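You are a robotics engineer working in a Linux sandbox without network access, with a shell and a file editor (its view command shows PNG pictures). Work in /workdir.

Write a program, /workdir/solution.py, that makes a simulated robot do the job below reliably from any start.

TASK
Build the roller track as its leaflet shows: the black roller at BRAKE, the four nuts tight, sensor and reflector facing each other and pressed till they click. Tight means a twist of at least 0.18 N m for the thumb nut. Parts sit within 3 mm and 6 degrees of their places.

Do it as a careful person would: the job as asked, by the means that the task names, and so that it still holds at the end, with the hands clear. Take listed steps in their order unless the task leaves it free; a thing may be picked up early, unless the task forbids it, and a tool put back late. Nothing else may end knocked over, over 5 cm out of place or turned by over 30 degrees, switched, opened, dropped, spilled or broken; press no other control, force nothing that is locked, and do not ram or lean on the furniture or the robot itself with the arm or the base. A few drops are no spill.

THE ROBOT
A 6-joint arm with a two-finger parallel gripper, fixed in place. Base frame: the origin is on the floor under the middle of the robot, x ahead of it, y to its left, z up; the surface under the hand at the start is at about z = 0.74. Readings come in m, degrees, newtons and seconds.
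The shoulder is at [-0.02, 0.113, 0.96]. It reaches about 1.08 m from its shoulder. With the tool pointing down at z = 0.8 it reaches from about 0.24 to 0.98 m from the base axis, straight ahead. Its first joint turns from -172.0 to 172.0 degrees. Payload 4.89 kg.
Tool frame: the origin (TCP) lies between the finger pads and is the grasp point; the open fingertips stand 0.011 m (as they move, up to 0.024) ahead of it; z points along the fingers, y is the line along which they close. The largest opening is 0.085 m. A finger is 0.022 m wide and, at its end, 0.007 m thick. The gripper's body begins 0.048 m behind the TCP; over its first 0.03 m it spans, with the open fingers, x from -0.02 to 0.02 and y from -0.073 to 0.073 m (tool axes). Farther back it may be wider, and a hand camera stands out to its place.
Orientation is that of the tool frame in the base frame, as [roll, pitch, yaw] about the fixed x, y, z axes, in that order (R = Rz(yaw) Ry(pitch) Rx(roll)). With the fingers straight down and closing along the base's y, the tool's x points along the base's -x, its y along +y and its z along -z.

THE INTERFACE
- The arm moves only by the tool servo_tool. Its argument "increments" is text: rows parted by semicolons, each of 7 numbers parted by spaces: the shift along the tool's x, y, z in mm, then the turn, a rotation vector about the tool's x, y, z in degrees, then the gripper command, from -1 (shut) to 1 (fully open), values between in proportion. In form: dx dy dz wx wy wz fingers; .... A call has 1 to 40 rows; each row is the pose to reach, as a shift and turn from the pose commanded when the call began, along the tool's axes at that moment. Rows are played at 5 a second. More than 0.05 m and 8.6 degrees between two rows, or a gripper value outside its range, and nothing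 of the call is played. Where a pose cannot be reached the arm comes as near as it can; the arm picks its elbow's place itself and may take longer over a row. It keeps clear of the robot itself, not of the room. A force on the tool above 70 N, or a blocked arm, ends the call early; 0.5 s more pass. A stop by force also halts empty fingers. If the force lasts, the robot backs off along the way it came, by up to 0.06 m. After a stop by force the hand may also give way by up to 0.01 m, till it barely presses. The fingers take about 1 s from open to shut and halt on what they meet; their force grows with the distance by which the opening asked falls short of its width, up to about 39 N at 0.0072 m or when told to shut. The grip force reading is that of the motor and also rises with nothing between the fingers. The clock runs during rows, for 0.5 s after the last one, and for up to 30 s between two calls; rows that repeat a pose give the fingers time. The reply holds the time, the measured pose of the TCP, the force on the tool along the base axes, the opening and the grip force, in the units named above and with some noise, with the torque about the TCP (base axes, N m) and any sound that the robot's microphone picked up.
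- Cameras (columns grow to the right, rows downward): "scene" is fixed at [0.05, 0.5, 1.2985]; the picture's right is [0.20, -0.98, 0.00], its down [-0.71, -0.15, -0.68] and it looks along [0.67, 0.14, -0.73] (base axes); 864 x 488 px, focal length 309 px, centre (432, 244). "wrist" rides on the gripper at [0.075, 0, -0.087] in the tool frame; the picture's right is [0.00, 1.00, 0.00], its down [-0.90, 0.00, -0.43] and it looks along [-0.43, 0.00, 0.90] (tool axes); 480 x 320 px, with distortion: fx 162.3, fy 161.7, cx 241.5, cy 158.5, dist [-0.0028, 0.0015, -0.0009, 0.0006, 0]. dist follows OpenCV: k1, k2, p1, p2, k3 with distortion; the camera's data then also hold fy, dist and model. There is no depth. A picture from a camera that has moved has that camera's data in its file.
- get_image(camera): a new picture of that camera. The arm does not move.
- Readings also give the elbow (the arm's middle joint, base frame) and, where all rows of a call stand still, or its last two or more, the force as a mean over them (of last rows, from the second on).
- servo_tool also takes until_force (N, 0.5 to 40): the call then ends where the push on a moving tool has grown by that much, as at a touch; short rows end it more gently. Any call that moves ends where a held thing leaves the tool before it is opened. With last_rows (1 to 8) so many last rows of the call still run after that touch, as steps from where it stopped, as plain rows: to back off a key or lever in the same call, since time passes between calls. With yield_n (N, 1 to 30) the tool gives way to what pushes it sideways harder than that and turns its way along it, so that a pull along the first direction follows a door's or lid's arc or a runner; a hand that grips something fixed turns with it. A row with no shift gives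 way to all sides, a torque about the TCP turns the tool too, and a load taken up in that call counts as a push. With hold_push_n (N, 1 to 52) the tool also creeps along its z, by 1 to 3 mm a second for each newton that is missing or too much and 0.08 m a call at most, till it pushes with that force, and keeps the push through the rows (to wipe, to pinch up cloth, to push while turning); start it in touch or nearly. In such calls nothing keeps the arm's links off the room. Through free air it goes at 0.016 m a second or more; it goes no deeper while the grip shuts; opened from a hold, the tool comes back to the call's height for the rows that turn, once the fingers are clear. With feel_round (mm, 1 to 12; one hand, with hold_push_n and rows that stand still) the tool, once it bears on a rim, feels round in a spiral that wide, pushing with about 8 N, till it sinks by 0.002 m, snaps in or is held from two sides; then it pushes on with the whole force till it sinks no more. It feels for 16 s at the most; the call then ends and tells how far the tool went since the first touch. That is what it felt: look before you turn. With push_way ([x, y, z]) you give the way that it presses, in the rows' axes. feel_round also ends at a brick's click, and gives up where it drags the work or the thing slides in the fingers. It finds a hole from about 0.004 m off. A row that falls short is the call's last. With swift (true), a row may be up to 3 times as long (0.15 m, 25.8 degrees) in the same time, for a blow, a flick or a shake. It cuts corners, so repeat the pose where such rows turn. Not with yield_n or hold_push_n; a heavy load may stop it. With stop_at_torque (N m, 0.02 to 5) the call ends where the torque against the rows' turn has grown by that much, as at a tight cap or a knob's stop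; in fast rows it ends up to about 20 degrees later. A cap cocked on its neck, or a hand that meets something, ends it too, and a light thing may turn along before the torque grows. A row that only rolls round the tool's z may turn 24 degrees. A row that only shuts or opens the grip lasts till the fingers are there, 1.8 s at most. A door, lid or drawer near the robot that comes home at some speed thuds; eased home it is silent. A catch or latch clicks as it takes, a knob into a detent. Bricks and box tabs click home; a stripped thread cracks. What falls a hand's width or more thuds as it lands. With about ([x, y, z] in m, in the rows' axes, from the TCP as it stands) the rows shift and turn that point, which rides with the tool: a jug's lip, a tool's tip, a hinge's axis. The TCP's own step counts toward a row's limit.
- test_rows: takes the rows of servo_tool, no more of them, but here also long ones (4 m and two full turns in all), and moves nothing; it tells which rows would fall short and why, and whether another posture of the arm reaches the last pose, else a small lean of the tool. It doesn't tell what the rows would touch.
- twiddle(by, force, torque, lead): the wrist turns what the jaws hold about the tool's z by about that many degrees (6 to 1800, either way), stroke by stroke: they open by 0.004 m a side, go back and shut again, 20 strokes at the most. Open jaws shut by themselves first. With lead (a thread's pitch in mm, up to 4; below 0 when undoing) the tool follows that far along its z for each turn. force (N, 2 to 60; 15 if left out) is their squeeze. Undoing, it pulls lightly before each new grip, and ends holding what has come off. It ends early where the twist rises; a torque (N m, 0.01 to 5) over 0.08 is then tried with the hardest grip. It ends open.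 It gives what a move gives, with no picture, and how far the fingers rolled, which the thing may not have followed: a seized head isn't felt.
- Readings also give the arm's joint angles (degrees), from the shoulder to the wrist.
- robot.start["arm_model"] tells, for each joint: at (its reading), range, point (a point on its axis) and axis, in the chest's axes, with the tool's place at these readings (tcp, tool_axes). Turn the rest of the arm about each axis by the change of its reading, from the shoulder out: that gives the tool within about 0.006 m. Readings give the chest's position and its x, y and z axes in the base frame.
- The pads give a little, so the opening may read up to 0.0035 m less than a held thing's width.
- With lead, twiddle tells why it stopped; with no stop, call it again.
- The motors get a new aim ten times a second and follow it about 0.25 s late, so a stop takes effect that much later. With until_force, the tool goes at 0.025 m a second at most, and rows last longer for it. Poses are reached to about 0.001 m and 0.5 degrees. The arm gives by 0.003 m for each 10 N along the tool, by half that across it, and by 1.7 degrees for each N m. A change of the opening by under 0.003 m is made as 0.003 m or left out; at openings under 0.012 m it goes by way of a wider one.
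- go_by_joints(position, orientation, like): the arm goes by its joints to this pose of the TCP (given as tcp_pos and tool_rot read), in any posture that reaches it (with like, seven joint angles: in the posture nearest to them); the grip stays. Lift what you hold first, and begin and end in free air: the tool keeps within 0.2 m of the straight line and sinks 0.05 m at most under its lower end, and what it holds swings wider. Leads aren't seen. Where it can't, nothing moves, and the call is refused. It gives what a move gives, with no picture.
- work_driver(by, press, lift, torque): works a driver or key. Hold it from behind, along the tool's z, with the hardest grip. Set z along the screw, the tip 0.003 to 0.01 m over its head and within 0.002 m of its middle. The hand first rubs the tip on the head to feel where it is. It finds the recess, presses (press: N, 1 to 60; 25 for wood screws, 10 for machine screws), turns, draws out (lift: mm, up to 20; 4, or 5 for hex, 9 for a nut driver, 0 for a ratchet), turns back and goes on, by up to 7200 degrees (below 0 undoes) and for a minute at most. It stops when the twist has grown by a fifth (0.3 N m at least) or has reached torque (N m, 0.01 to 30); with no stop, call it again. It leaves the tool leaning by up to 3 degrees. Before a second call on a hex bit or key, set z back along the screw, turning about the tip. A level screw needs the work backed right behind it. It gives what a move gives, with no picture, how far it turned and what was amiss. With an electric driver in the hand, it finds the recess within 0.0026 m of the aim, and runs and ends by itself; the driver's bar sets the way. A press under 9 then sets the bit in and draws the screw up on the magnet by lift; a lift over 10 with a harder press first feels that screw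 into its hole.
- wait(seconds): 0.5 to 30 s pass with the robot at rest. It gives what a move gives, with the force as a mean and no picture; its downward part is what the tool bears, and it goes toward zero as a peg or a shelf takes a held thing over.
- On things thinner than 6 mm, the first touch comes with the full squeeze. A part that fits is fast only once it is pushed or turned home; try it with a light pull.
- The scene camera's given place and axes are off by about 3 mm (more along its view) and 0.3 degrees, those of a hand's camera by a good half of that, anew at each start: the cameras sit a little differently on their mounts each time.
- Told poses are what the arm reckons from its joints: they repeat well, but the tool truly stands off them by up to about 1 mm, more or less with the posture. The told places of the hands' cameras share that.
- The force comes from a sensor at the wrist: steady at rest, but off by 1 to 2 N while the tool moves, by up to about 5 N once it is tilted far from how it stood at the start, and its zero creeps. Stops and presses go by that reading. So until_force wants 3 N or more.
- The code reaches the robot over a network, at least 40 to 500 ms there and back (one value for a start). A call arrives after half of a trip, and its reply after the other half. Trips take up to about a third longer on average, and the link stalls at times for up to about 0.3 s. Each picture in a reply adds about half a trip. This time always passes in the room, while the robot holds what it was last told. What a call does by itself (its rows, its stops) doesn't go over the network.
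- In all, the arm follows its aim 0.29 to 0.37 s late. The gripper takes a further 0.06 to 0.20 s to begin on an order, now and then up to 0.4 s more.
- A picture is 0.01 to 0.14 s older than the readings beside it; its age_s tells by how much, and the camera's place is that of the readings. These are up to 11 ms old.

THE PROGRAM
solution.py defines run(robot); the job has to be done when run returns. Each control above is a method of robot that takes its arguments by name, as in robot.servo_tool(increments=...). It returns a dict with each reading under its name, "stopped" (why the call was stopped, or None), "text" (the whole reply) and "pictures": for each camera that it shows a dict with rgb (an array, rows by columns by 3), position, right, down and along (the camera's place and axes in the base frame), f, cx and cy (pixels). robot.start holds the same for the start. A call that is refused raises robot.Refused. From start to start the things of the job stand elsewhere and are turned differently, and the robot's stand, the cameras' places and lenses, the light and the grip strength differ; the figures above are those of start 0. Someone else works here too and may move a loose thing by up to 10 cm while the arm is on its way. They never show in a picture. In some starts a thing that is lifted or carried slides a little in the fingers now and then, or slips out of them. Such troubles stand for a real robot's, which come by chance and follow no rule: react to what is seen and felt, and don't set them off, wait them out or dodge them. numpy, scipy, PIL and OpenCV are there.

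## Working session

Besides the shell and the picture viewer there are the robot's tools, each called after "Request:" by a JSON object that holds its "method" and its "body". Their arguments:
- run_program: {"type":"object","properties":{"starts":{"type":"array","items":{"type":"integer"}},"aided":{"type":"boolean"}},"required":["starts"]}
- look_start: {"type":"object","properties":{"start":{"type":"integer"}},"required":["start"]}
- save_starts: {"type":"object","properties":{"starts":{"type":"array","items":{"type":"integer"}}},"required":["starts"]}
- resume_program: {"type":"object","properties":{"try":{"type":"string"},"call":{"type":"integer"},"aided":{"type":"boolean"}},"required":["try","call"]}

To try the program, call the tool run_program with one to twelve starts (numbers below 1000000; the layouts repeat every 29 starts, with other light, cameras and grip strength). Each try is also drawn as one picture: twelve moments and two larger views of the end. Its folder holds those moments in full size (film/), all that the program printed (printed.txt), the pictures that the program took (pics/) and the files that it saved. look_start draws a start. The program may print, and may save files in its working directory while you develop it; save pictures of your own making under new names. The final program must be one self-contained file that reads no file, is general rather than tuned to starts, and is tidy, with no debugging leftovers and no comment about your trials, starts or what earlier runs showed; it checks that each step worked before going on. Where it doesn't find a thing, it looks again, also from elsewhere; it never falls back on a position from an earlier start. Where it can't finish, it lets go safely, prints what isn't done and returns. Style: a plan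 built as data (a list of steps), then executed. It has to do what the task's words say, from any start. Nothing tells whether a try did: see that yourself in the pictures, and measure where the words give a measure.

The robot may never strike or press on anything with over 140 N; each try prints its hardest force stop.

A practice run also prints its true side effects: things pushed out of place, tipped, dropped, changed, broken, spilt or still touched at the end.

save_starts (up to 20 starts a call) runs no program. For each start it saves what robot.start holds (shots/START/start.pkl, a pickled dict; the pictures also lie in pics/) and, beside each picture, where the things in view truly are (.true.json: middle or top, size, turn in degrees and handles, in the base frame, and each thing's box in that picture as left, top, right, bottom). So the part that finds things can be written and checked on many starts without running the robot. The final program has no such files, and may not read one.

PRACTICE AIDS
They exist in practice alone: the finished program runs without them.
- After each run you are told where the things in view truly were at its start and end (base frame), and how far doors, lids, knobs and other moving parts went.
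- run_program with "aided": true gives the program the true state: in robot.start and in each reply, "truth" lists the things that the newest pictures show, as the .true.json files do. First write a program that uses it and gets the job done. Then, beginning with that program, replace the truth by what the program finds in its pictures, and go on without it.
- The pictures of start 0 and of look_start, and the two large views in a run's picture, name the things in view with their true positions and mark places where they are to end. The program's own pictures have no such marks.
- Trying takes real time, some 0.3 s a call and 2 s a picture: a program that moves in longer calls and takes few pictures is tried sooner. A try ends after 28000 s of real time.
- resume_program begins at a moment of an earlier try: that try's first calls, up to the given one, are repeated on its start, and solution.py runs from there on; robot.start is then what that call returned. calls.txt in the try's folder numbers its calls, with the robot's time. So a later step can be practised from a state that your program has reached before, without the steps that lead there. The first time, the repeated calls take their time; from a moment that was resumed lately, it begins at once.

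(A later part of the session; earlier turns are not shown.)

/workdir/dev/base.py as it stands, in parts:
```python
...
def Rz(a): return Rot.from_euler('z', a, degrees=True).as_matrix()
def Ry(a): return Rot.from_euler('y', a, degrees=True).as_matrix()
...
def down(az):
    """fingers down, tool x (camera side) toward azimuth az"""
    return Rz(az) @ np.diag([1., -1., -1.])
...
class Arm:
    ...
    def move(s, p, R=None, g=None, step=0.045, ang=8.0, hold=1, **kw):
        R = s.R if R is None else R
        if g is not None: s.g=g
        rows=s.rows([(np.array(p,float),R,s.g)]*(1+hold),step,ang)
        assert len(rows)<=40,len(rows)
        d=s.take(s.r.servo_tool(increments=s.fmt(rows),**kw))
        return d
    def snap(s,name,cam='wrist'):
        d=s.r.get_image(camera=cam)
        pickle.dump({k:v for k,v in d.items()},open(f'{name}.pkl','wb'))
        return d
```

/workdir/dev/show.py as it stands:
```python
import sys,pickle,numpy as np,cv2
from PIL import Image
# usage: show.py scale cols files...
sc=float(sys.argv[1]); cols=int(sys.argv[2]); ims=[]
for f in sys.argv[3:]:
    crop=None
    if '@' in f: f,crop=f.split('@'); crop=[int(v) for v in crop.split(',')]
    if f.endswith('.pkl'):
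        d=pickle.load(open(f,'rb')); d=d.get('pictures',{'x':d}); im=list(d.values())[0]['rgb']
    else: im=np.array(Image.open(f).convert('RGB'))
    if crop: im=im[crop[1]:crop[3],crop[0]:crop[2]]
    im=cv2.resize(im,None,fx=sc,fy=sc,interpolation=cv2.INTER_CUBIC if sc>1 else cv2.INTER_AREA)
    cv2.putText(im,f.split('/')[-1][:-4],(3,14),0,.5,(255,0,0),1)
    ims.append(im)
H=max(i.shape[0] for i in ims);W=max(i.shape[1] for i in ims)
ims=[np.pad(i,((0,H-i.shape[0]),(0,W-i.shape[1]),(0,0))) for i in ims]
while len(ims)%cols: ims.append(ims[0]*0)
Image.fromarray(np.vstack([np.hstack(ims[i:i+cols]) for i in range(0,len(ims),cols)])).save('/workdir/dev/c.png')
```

View /workdir/dev/c1.png

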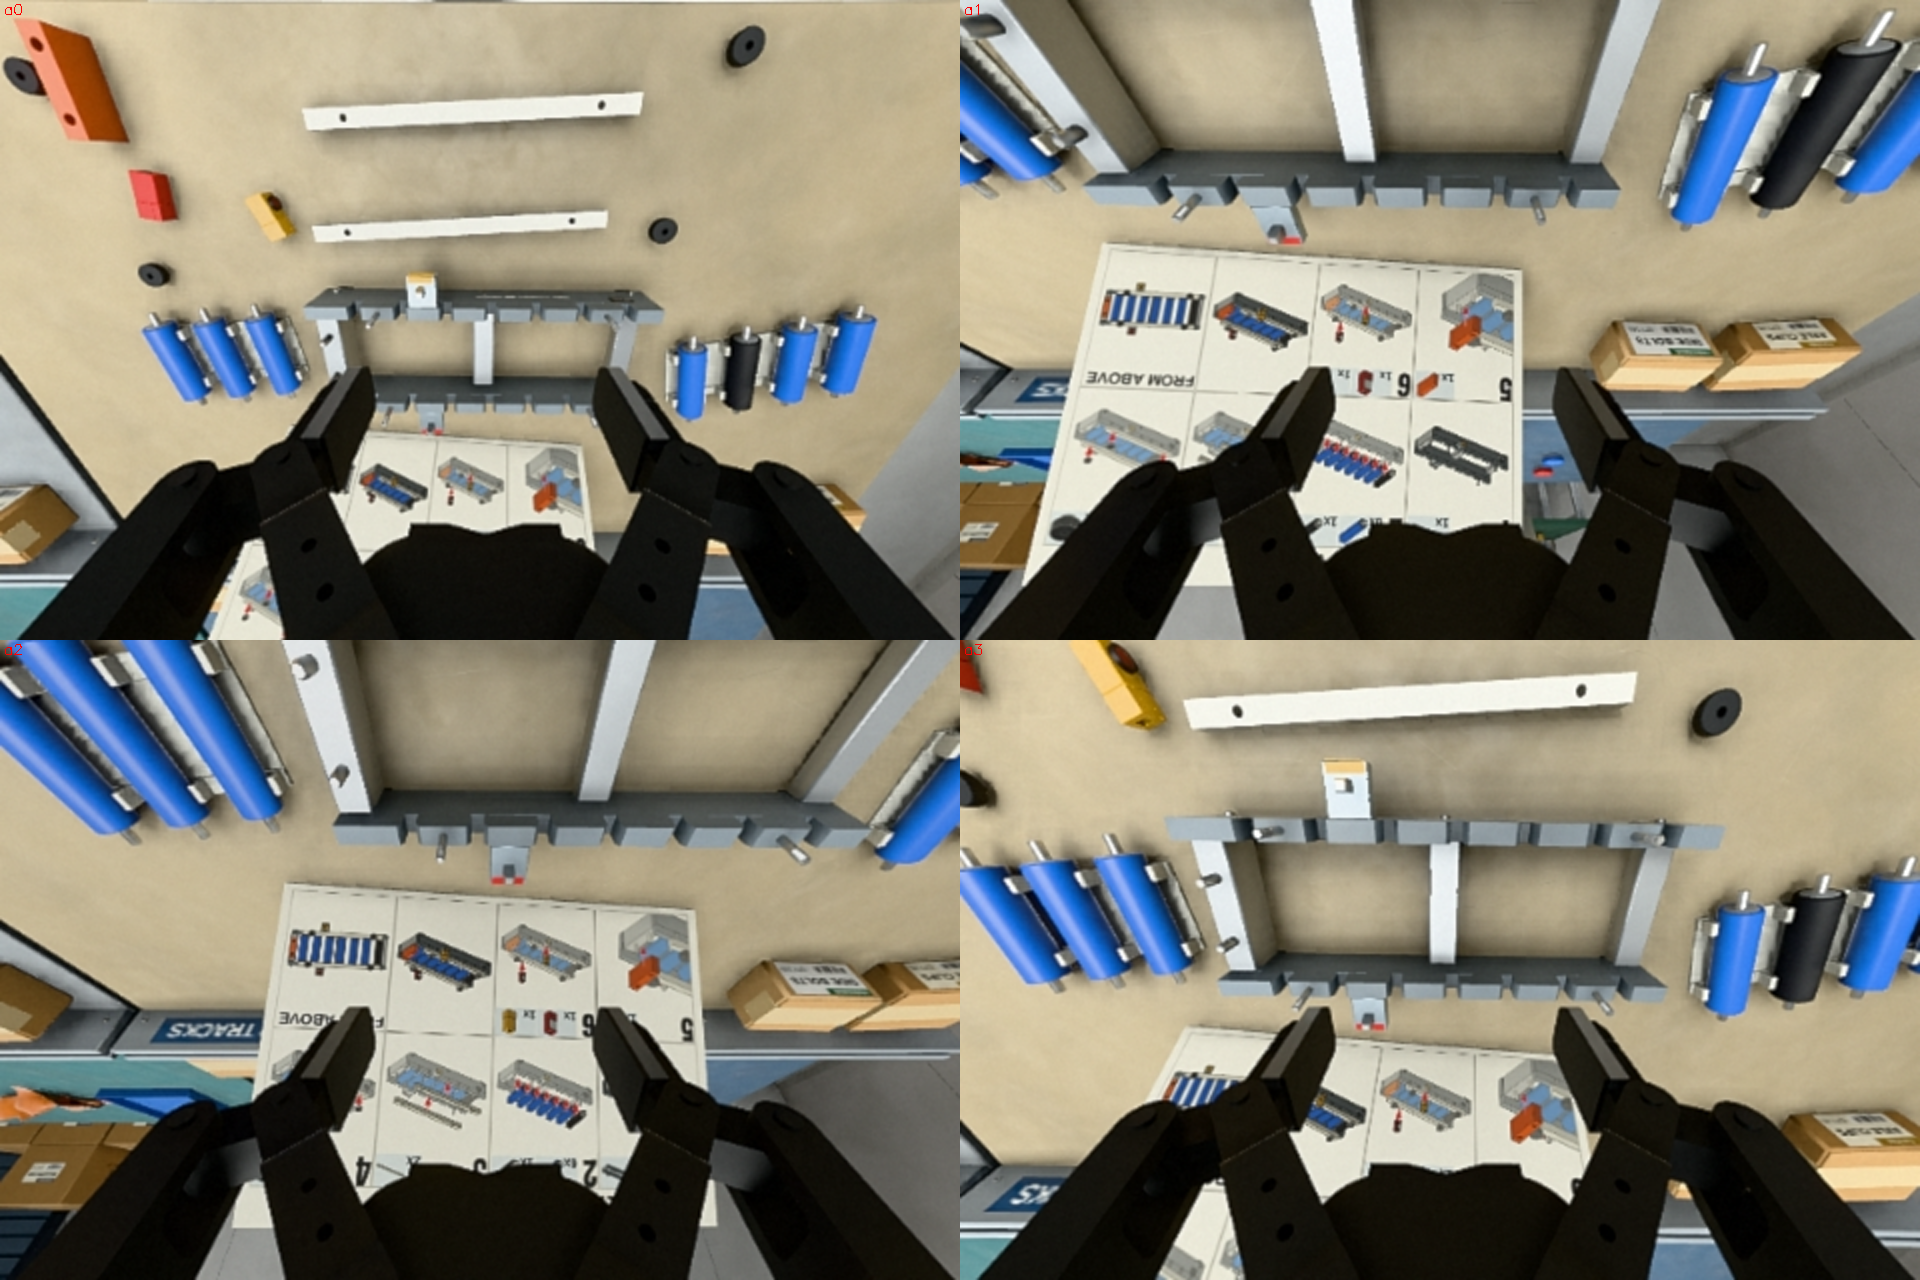

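View /workdir/dev/c.png

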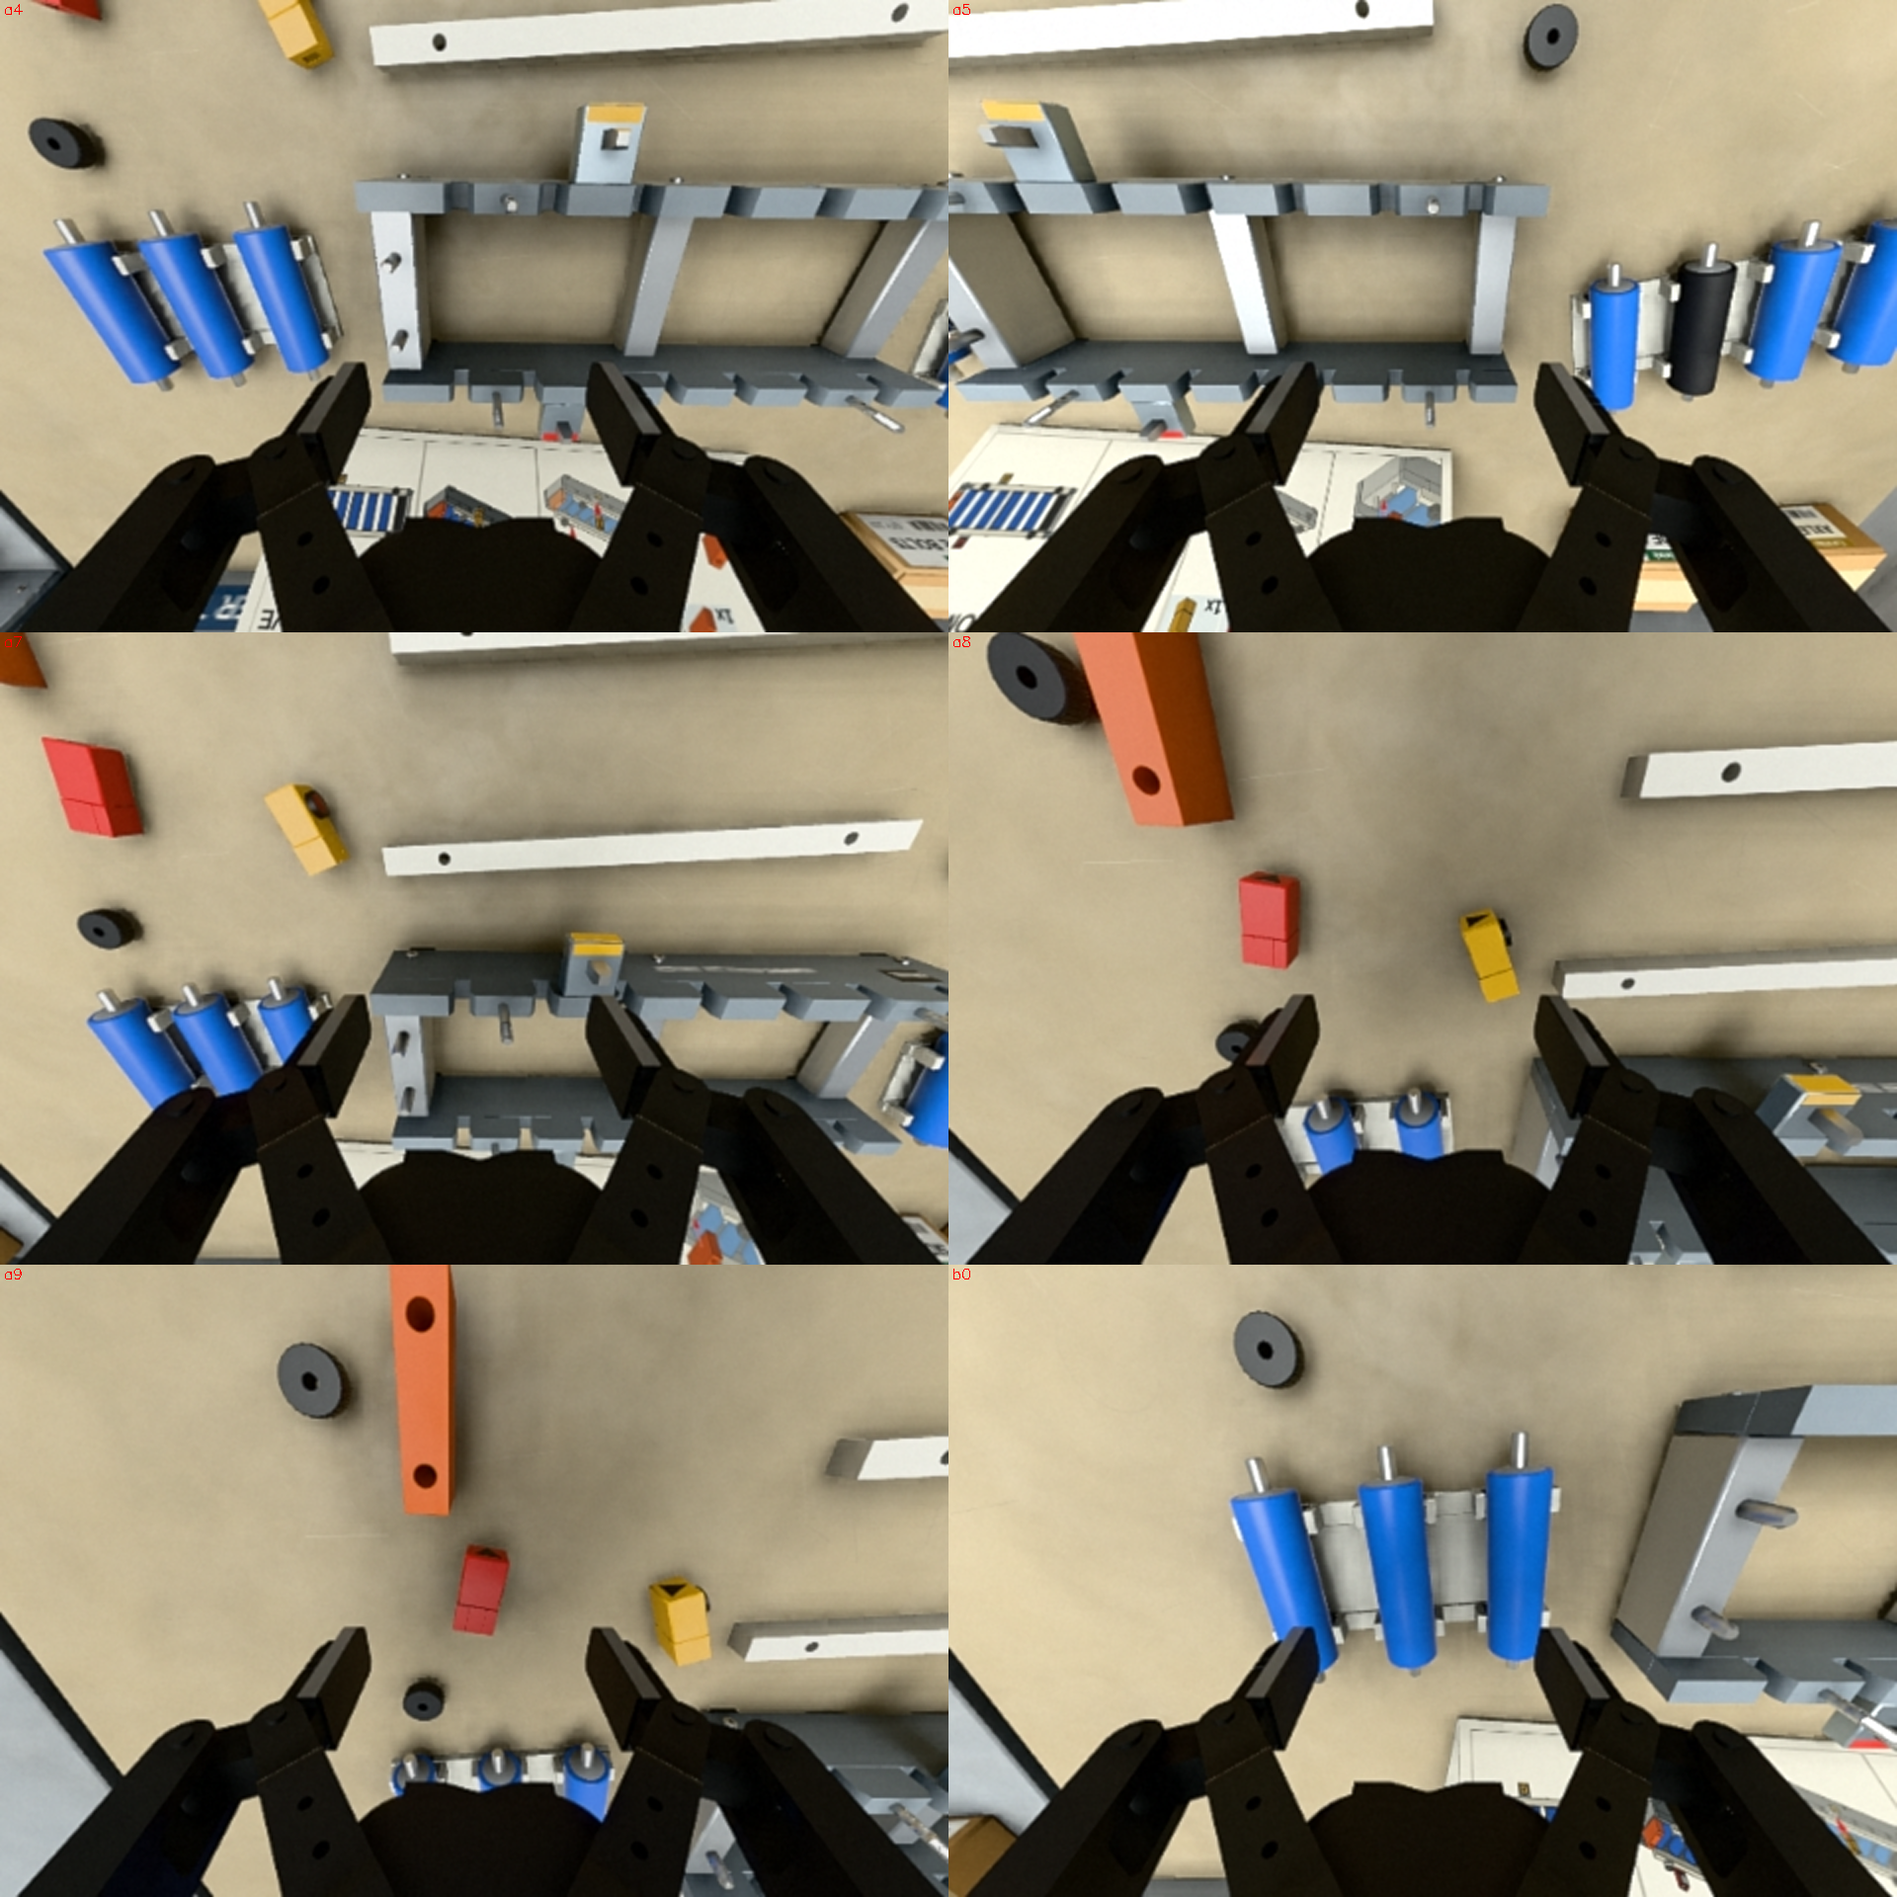

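```bash
cd /workdir; cat > dev/e2.py <<'E'
def run(robot):
    a=Arm(robot)
    T=robot.start['truth']
    fr=[t for t in T if t['name']=='track frame'][0]
    c=np.array(fr['centre']); c[2]=0.74; yaw=fr['yaw']; F=Rz(yaw)
    CAM=np.array([0.075,0,-0.087]); AL=np.array([-0.43,0,0.90])
    k=[0]
    def view(tgt,az,dist,pitch=0,name=None,g=1):
        R=down(yaw+az)@Ry(pitch)
        p=c+F@(np.array(tgt)/1000)-R@(CAM+AL*dist)
        up=a.p.copy(); up[2]=max(up[2],0.93); a.move(up,hold=0)
        up=p.copy(); up[2]=max(p[2],0.93); a.move(up,R,hold=0)
        d=a.move(p,R,g=g)
        print(k[0],np.round((a.p-p)*1000,1),np.round(np.degrees(Rot.from_matrix(R.T@a.R).as_rotvec()),2),d['stopped'],d['joint angles'])
        a.snap(f'v{k[0]:02d}'); k[0]+=1
    for az in (-100,-170,-10):
        view((0,0,60),az,0.24,15)
    for az in (-80,-160,0,-45):
        view((110,0,60),az,0.16,10)
    for az in (-80,-160,0,-135):
        view((-110,0,60),az,0.16,10)
    view((0,0,60),80,0.26,15)
    view((75,-85,60),-95,0.15,0)
    view((75,-85,60),-175,0.15,0)
    view((-130,-70,40),-90,0.18,-30)
    view((0,-70,40),-90,0.18,-30)
    view((120,-70,40),-90,0.18,-30)
    # small parts
    view((215,-148,11),-100,0.125,0)
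    view((215,-148,11),-170,0.125,0)
    view((225,-135,11),60,0.125,0)
    view((305,-170,11),-90,0.125,0)
    view((305,-170,11),0,0.125,0)
    view((305,-170,11),70,0.125,0)
    view((349,-255,30),-170,0.14,0)
    view((-187,-134,15),-100,0.11,0)
    view((-187,-134,15),-100,0.15,-30)
    view((-319,36,20),-80,0.14,0)
    view((-319,36,20),-170,0.15,0)
    view((11,-200,16),-95,0.17,20)
    view((-110,-240,16),-170,0.11,0)
E
cat dev/base.py dev/e2.py > solution.py
```

```text
(no output)
```

Request:
{"method": "run_program", "body": {"starts": [0], "aided": true}}

```text
start 0: the program ran to its end; ended at 164 s after 120 calls; force stops 0; side effects: none; picture: runs/005_start0/film.png
truly, at the start (base frame, m): track frame middle [0.537, 0.594, 0.784], turned -45.0 degrees; black brake roller middle [0.337, 0.845, 0.761], turned -32.0 degrees; blue roller middle [0.235, 0.909, 0.761], turned -32.0 degrees; blue roller middle [0.286, 0.877, 0.761], turned -32.0 degrees; blue roller middle [0.388, 0.813, 0.761], turned -32.0 degrees; blue roller middle [0.722, 0.424, 0.761], turned -40.0 degrees; blue roller middle [0.769, 0.386, 0.761], turned -40.0 degrees; blue roller middle [0.815, 0.347, 0.761], turned -40.0 degrees; guide rail middle [0.375, 0.417, 0.748], turned -43.0 degrees; guide rail middle [0.456, 0.478, 0.748], turned -42.0 degrees; end stop middle [0.603, 0.167, 0.758], turned -47.0 degrees; thumb nut middle [0.179, 0.547, 0.747], turned -147.0 degrees; thumb nut middle [0.631, 0.126, 0.747], turned 108.0 degrees; thumb nut middle [0.31, 0.631, 0.747], turned -115.0 degrees; thumb nut middle [0.735, 0.276, 0.747], turned 18.0 degrees; light sensor middle [0.584, 0.337, 0.751], turned -131.0 degrees
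truly, at the end (base frame, m): track frame middle [0.537, 0.594, 0.784], turned -45.0 degrees; black brake roller middle [0.337, 0.845, 0.761], turned -32.0 degrees; blue roller middle [0.235, 0.909, 0.761], turned -32.0 degrees; blue roller middle [0.286, 0.877, 0.761], turned -32.0 degrees; blue roller middle [0.388, 0.813, 0.761], turned -32.0 degrees; blue roller middle [0.722, 0.424, 0.761], turned -40.0 degrees; blue roller middle [0.769, 0.386, 0.761], turned -40.0 degrees; blue roller middle [0.815, 0.347, 0.761], turned -40.0 degrees; guide rail middle [0.375, 0.417, 0.748], turned -43.0 degrees; guide rail middle [0.456, 0.478, 0.748], turned -42.0 degrees; thumb nut middle [0.179, 0.547, 0.747], turned -147.0 degrees; thumb nut middle [0.31, 0.631, 0.747], turned -115.0 degrees; thumb nut middle [0.735, 0.276, 0.747], turned 18.0 degrees; light sensor middle [0.584, 0.337, 0.751], turned -131.0 degrees; reflector middle [0.651, 0.243, 0.75], turned -55.0 degrees; roller cradle middle [0.311, 0.861, 0.75], turned -32.0 degrees
1 ] None [36.0, 41.3, 0.0, 64.4, 100.7, 75.4, 70.4]
2 [ 0.   0.5 -0.5] [-0.1  0.1  0. ] None [46.3, 43.7, 0.0, 60.7, 101.3, 104.8, -78.3]
3 [-0.3 -0.   0.2] [-0.02 -0.1   0.1 ] None [34.3, 51.0, 0.0, 56.4, 98.1, 93.4, -20.3]
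4 [-0.2  0.2 -0.4] [-0.32 -0.1   0.1 ] None [29.1, 46.3, 0.0, 66.3, 107.0, 81.8, 53.9]
5 [-0.1  0.2 -0.2] [ 0.18 -0.1   0.1 ] None [37.1, 43.9, 0.0, 72.7, 118.1, 99.8, -98.0]
6 [0.4 0.1 0.2] [-0.1 -0.1 -0. ] None [36.3, 48.9, 0.0, 61.3, 104.2, 97.9, -53.4]
7 [ 0.5 -0.1  0.2] [ 0.1  0.1 -0. ] None [49.8, 55.3, 0.0, 48.0, 93.3, 91.0, -5.2]
8 [ 0.1  0.3 -0.3] [ 0.47  0.2  -0.39] None [45.3, 48.0, 0.0, 63.6, 107.8, 80.6, 69.6]
9 [ 0.4  0.2 -0.8] [ 0.27 -0.1   0.2 ] None [53.6, 49.0, 0.0, 62.5, 110.3, 99.9, -81.1]
10 [ 0.7  0.1 -0.3] [0.2 0.  0. ] None [46.3, 51.1, 0.0, 56.9, 101.0, 82.9, 45.8]
11 [-3.4  3.2 -1.2] [  2.55   0.03 -10.62] None [41.2, 32.8, 0.0, 81.2, 128.9, 89.1, 175.4]
12 [ 0.5 -0.5 -0. ] [0.1 0.1 0.2] None [34.2, 35.1, 0.0, 88.7, 123.6, 90.1, -5.6]
13 [ 0.1 -0.2 -0.3] [-0.  -0.1 -0.2] None [33.3, 33.9, 0.0, 90.8, 124.8, 90.1, 73.1]
14 [ 0.5  0.3 -0.2] [-0.1   0.2  -0.17] None [53.3, 32.8, 0.0, 110.2, 172.6, 94.0, 7.0]
15 [-0.5 -0.4 -0.1] [-0.   0.1  0. ] None [39.4, 29.7, 0.0, 116.4, 175.8, 87.2, -4.9]
16 [-0.3  0.8 -0.5] [ 0.15 -0.3  -0.09] None [26.4, 29.1, 0.0, 117.5, 175.6, 80.9, -16.3]
17 [ 0.   0.8 -1. ] [ 0.1 -0.   0. ] None [20.9, 37.3, 0.0, 98.4, 135.7, 90.1, -14.0]
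18 [-0.3 -0.  -0.1] [ 0.1 -0.1 -0.1] None [18.8, 35.9, 0.0, 100.9, 136.7, 90.1, 53.7]
19 [  3.7  -5.1 134.2] [ 1.08 -0.29 -9.2 ] None [19.2, 22.9, 0.0, 97.5, 120.1, 88.9, 175.0]
20 [-63.2  53.8 153.7] [ 1.5000e-01 -1.5500e+00 -1.5869e+02] None [19.0, 21.5, 0.0, 96.3, 117.6, 88.9, 175.3]
21 [-32.   52.1 152.4] [  1.41  -0.95 -68.2 ] None [18.6, 21.6, 0.0, 96.4, 117.8, 88.4, 175.4]
22 [ 1.  -0.2  0. ] [-0.2 -0.   0.1] None [11.5, 33.6, 0.0, 105.4, 139.0, 90.2, 166.6]
23 [ 0.1 -0.4 -0.5] [-0.1  0.  -0.1] None [2.4, 27.3, 0.0, 109.8, 137.2, 89.9, 37.3]
24 [-0.8  0.7  0.4] [ 0.2 -0.  -0. ] None [56.3, 43.8, 0.0, 87.1, 130.9, 90.2, 21.3]
25 [-0.  -0.4 -0.1] [ 0.15  0.2  -0.09] None [62.4, 37.3, 0.0, 110.6, 174.7, 103.4, 24.2]
26 [ 0.6 -0.1 -0.7] [ 0.1 -0.  -0.1] None [63.0, 72.2, 0.0, 25.0, 97.2, 90.1, 7.9]
27 [ 0.8  0.6 -0.6] [-0.2 -0.1  0.1] None [62.5, 67.2, 0.0, 34.0, 101.3, 90.1, 97.6]
28 [0.2 0.3 0.3] [-0.07  0.2  -0.09] None [38.8, 34.8, 0.0, 91.0, 105.7, 90.4, -1.2]
29 [ 0.2 -0.6 -0.4] [ 0.2 -0.1  0. ] None [48.4, 29.1, 0.0, 115.9, 144.8, 90.1, 83.4]
```

```bash
cd /workdir/runs/005_start0; python3 ../../dev/show.py 2 2 v04.pkl v05.pkl v08.pkl v12.pkl v14.pkl v16.pkl; cp ../../dev/c.png ../../dev/c1.png;  python3 ../../dev/show.py 4 3 v17.pkl@160,90,320,220 v18.pkl@160,90,320,220 v22.pkl@160,90,320,220 v23.pkl@160,90,320,220 v24.pkl@160,90,320,220 v25.pkl@160,90,320,220 v26.pkl@160,80,320,210 v27.pkl@160,90,320,220 v29.pkl@160,90,320,220
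```

```text
(no output)
```

View /workdir/dev/c1.png

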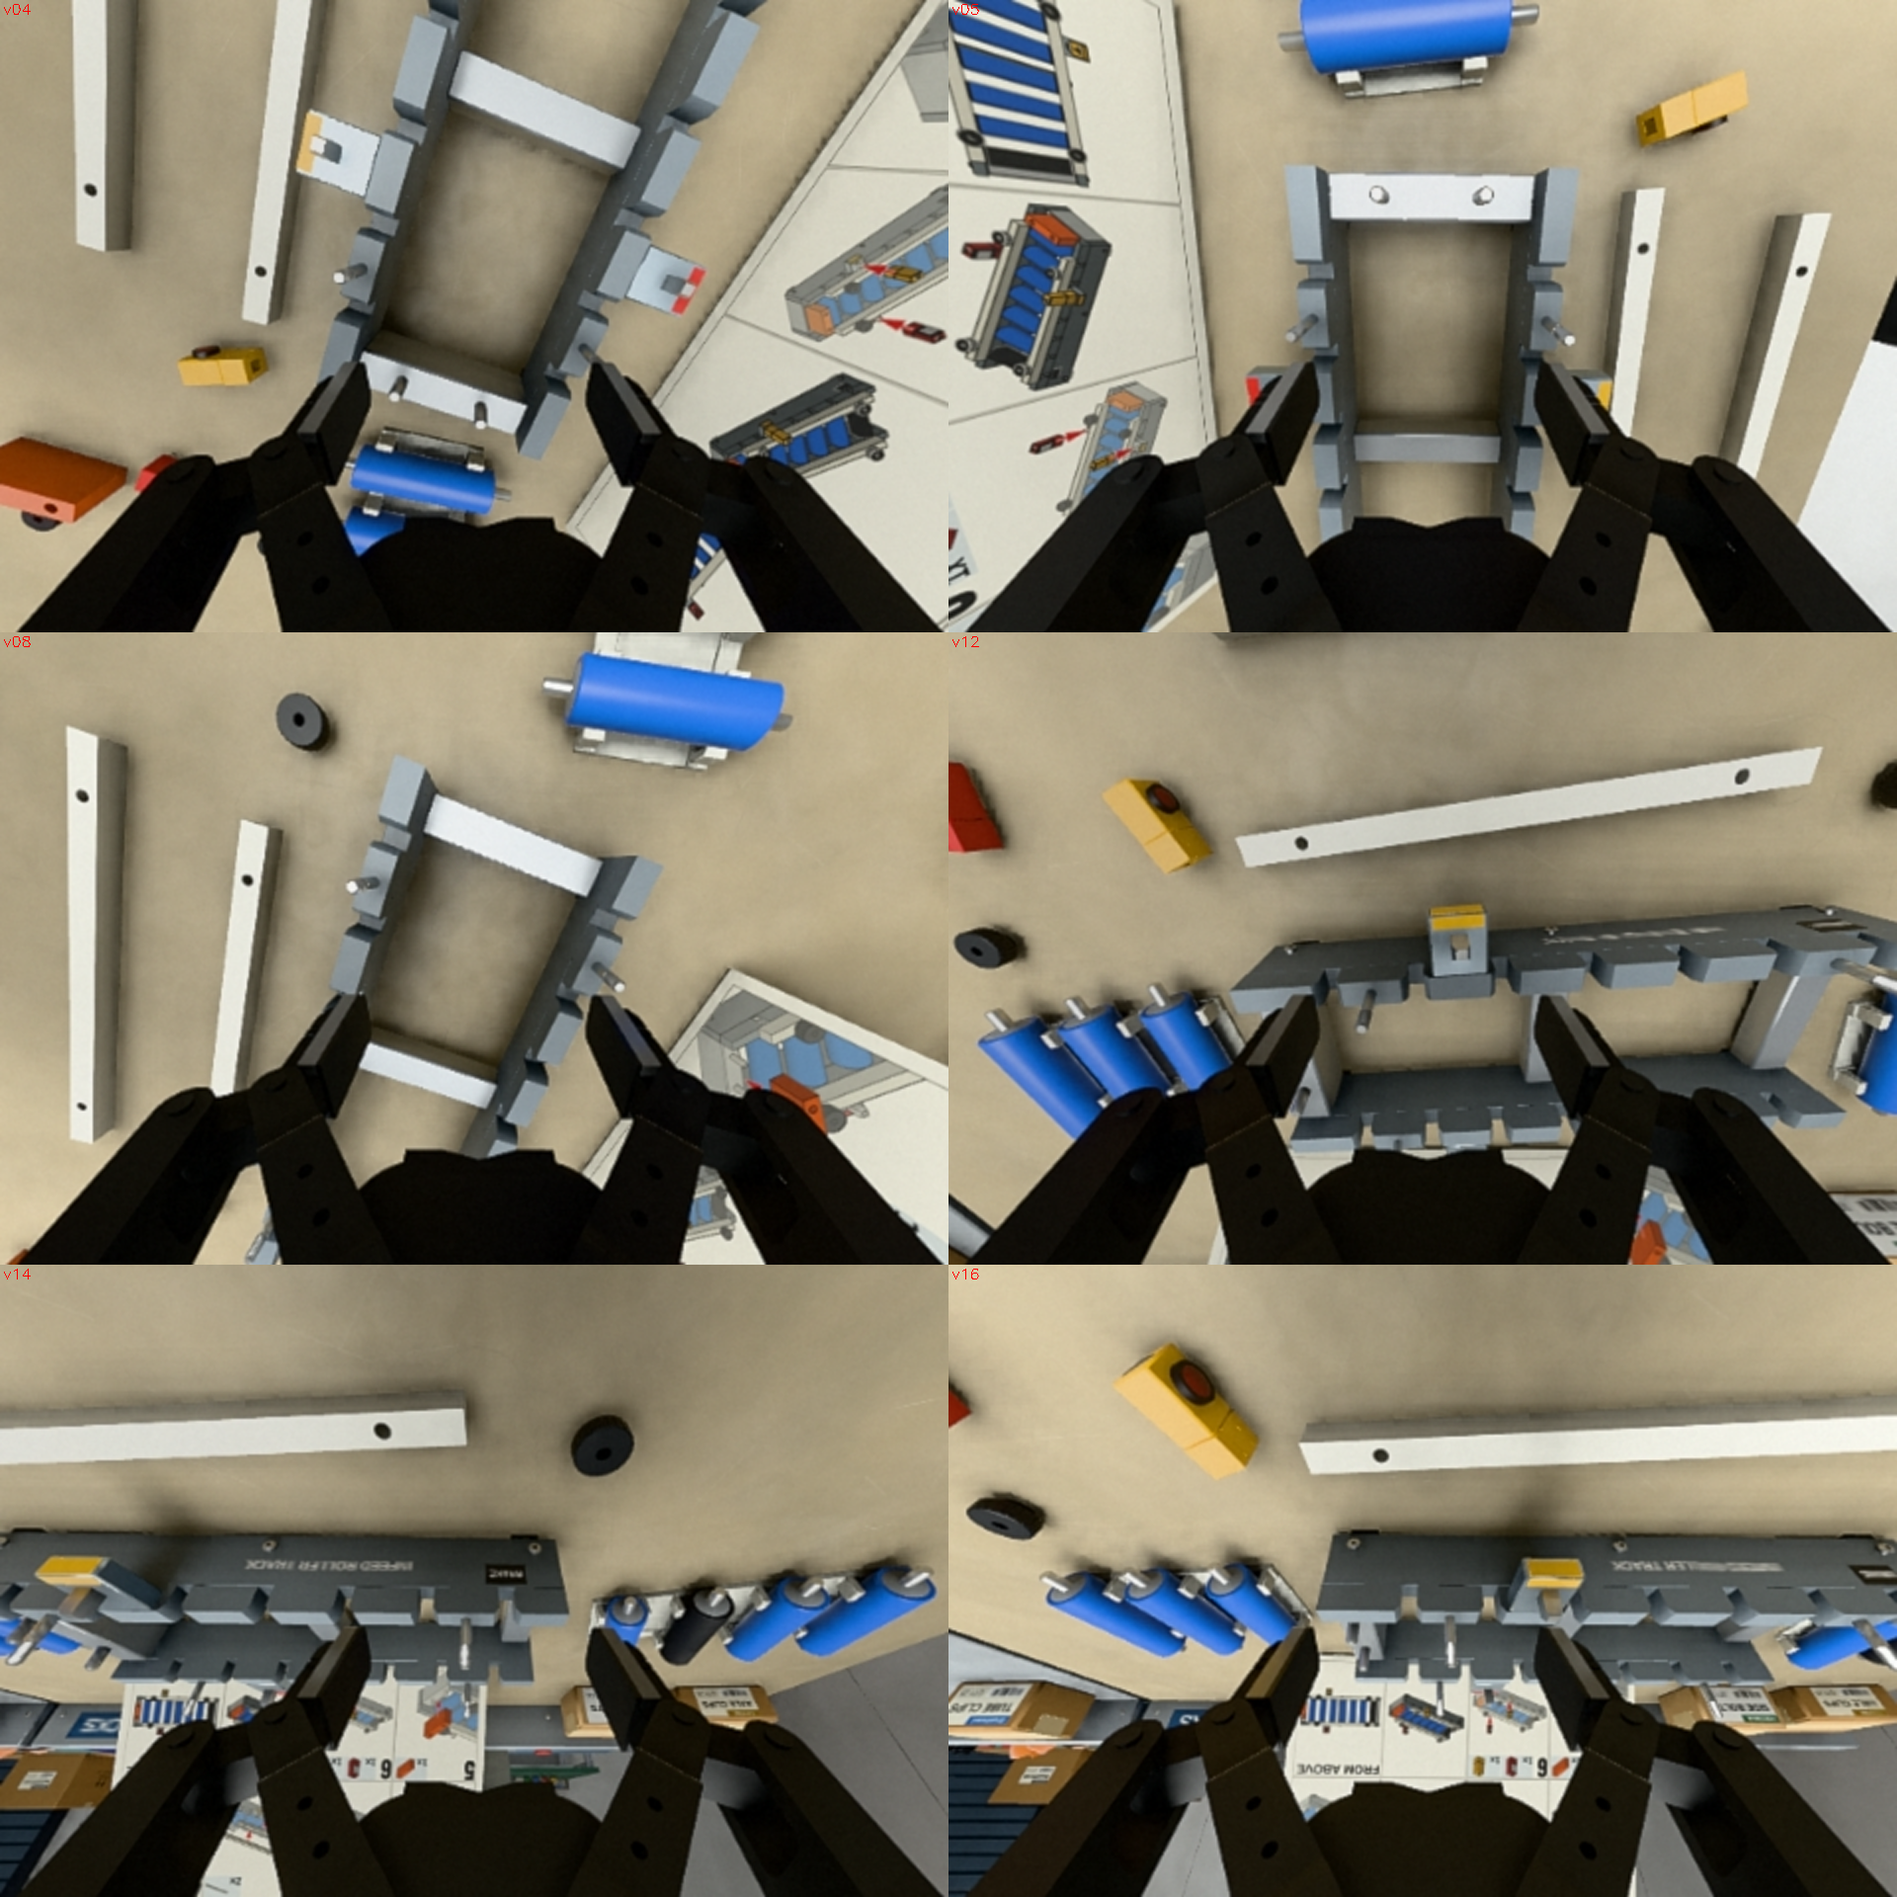

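View /workdir/dev/c.png

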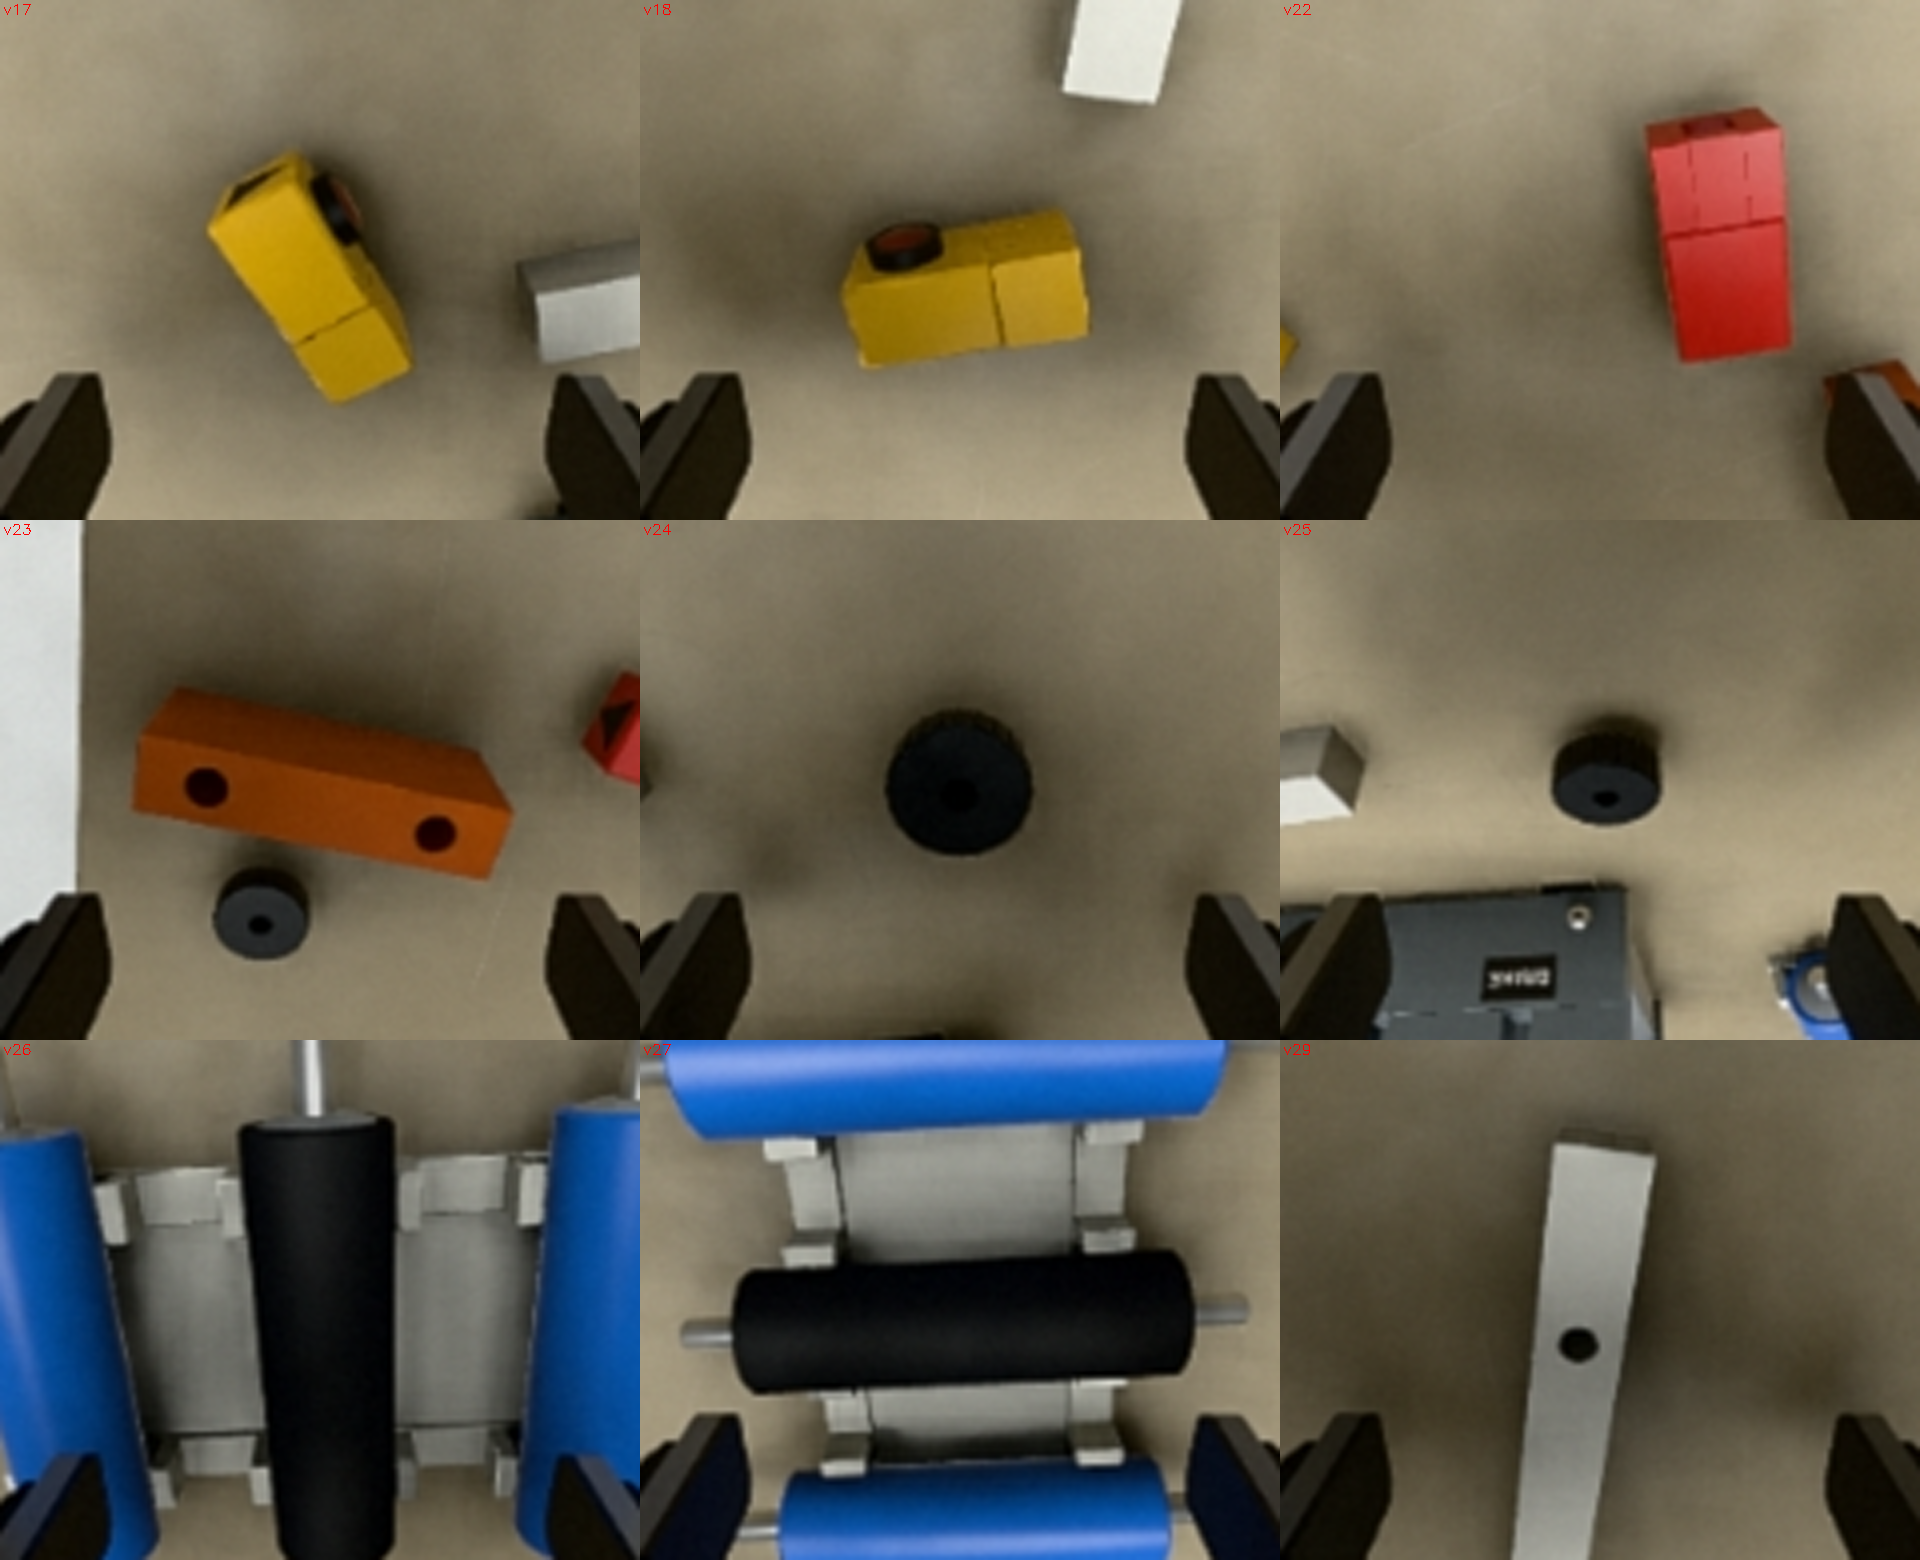

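```bash
cd /workdir; cat > dev/geo.py <<'E'
import sys; sys.path.insert(0,'/workdir/dev')
from base import *
from PIL import Image
def load(f):
    d=pickle.load(open(f,'rb')); return list(d['pictures'].values())[0]
class Cam:
    def __init__(s,p,corr=np.zeros(6)):
        s.rgb=p['rgb']; R=np.array([p['right'],p['down'],p['along']]).T
        u,_,vt=np.linalg.svd(R); R=u@vt
        s.R=R@Rot.from_rotvec(corr[3:]).as_matrix(); s.c=np.array(p['position'])+R@corr[:3]
        s.K=np.array([[p['f'],0,p['cx']],[0,p.get('fy',p['f']),p['cy']],[0,0,1]]); s.d=np.array(p.get('dist',np.zeros(5)),float)
    def proj(s,P):
        q=(np.asarray(P)-s.c)@s.R; x=q[...,0]/q[...,2]; y=q[...,1]/q[...,2]; r=x*x+y*y
        k1,k2,p1,p2,k3=s.d; m=1+r*(k1+r*(k2+r*k3))
        return np.stack([s.K[0,0]*(x*m+2*p1*x*y+p2*(r+2*x*x))+s.K[0,2], s.K[1,1]*(y*m+p1*(r+2*y*y)+2*p2*x*y)+s.K[1,2]],-1)
    def ray(s,uv):
        n=cv2.undistortPoints(np.array(uv,float).reshape(-1,1,2),s.K,s.d).reshape(-1,2)
        d=np.c_[n,np.ones(len(n))]@s.R.T; return d/np.linalg.norm(d,axis=1)[:,None]
def tri(obs):
    A=np.zeros((3,3));b=np.zeros(3)
    for c,uv in obs:
        d=c.ray(uv)[0];M=np.eye(3)-np.outer(d,d);A+=M;b+=M@c.c
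    return np.linalg.solve(A,b)
E
cat > dev/t1.py <<'E'
from geo import *
C={i:Cam(load(f'/workdir/runs/005_start0/v{i:02d}.pkl')) for i in range(30)}
c=np.array([.537,.594,.74]);F=Rz(-45)
def T(name,*o):
    P=tri([(C[i],((x%960)/2-.25,(y%640)/2-.25)) for i,x,y in o]); print(name,np.round(F.T@(P-c)*1000,1))
T('stud y-',(5,1588,344),(4,343,282),(12,1379,1041),(16,1469,1684))
T('pin y-',(5,1504,197),(4,399,402))
T('pin y+',(5,1395,197),(4,487,428))
T('corner out y+',(5,1301,168),(4,546,464))
T('corner in y+',(5,1335,170),(4,522,456))
T('peg',(4,323,146),(12,1478,964))
T('stud - -',(8,356,897),(14,471,1686))
T('brk out1',(4,314,113),(12,1504,924))
T('brk out2',(4,300,173),(12,1448,926))
T('brk in2',(4,372,198),(12,1448,988))
T('cross',(5,1348,177),(4,526,438))
T('cross2',(5,1348,222),(4,533,412))
T('railhole',(4,264,274),(5,1663,251),(12,1317,853),(16,1398,1473))
T('railhole2',(8,250,890),(12,1763,786),(14,387,1448))
def rect(i,z,x0=-190,x1=190,y0=-110,y1=110,s=5):
    X,Y=np.meshgrid(np.arange(x0,x1,1/s),np.arange(y1,y0,-1/s))
    P=np.stack([X,Y,X*0+z],-1)/1000@F.T+c
    uv=C[i].proj(P).astype(np.float32)
    im=cv2.remap(C[i].rgb,uv[...,0],uv[...,1],cv2.INTER_CUBIC)
    for x in range(x0,x1,10):
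        cv2.line(im,((x-x0)*s,0),((x-x0)*s,12),(255,0,0)); 
        if x%20==0: cv2.putText(im,str(x),((x-x0)*s,25),0,.45,(255,0,0))
    for y in range(y0,y1,10):
        cv2.line(im,(0,(y1-y)*s),(12,(y1-y)*s),(255,0,0)); cv2.putText(im,str(y),(14,(y1-y)*s+4),0,.45,(255,0,0))
    for x in range(x0,x1,10):
        for y in range(y0,y1,10): im[(y1-y)*s-1,(x-x0)*s]=(255,0,0)
    return im
def recty(i,y,x0=-190,x1=190,z0=-10,z1=100,s=5):
    X,Z=np.meshgrid(np.arange(x0,x1,1/s),np.arange(z1,z0,-1/s))
    P=np.stack([X,X*0+y,Z],-1)/1000@F.T+c
    uv=C[i].proj(P).astype(np.float32)
    im=cv2.remap(C[i].rgb,uv[...,0],uv[...,1],cv2.INTER_CUBIC)
    for y in range(z0,z1,10):
        cv2.putText(im,str(y),(4,(z1-y)*s+4),0,.45,(255,0,0))
    for x in range(x0,x1,10):
        for y in range(z0,z1,10): im[(z1-y)*s-1,(x-x0)*s:(x-x0)*s+2]=(255,0,0)
    return im
Image.fromarray(np.vstack([rect(0,60),recty(15,-68)])).save('/workdir/dev/c.png')
E
cd dev; python3 t1.py
```

```text
stud y- [107.4 -60.3  85.5]
pin y- [166.3 -25.9  65.2]
pin y+ [166.3  21.6  63.9]
corner out y+ [178.5  61.6  61.6]
corner in y+ [177.5  46.8  62.3]
peg [ 62.1 -85.8  69.2]
stud - - [-122.3  -58.1   85.5]
brk out1 [ 49.4 -98.5  56.4]
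brk out2 [ 74.7 -99.5  56. ]
brk in2 [ 75.8 -66.7  55.5]
cross [176.5  48.3  46.1]
cross2 [156.2  46.3  50.6]
railhole [ 140.7 -131.5   14.9]
railhole2 [ -87.8 -143.3   13.7]
```

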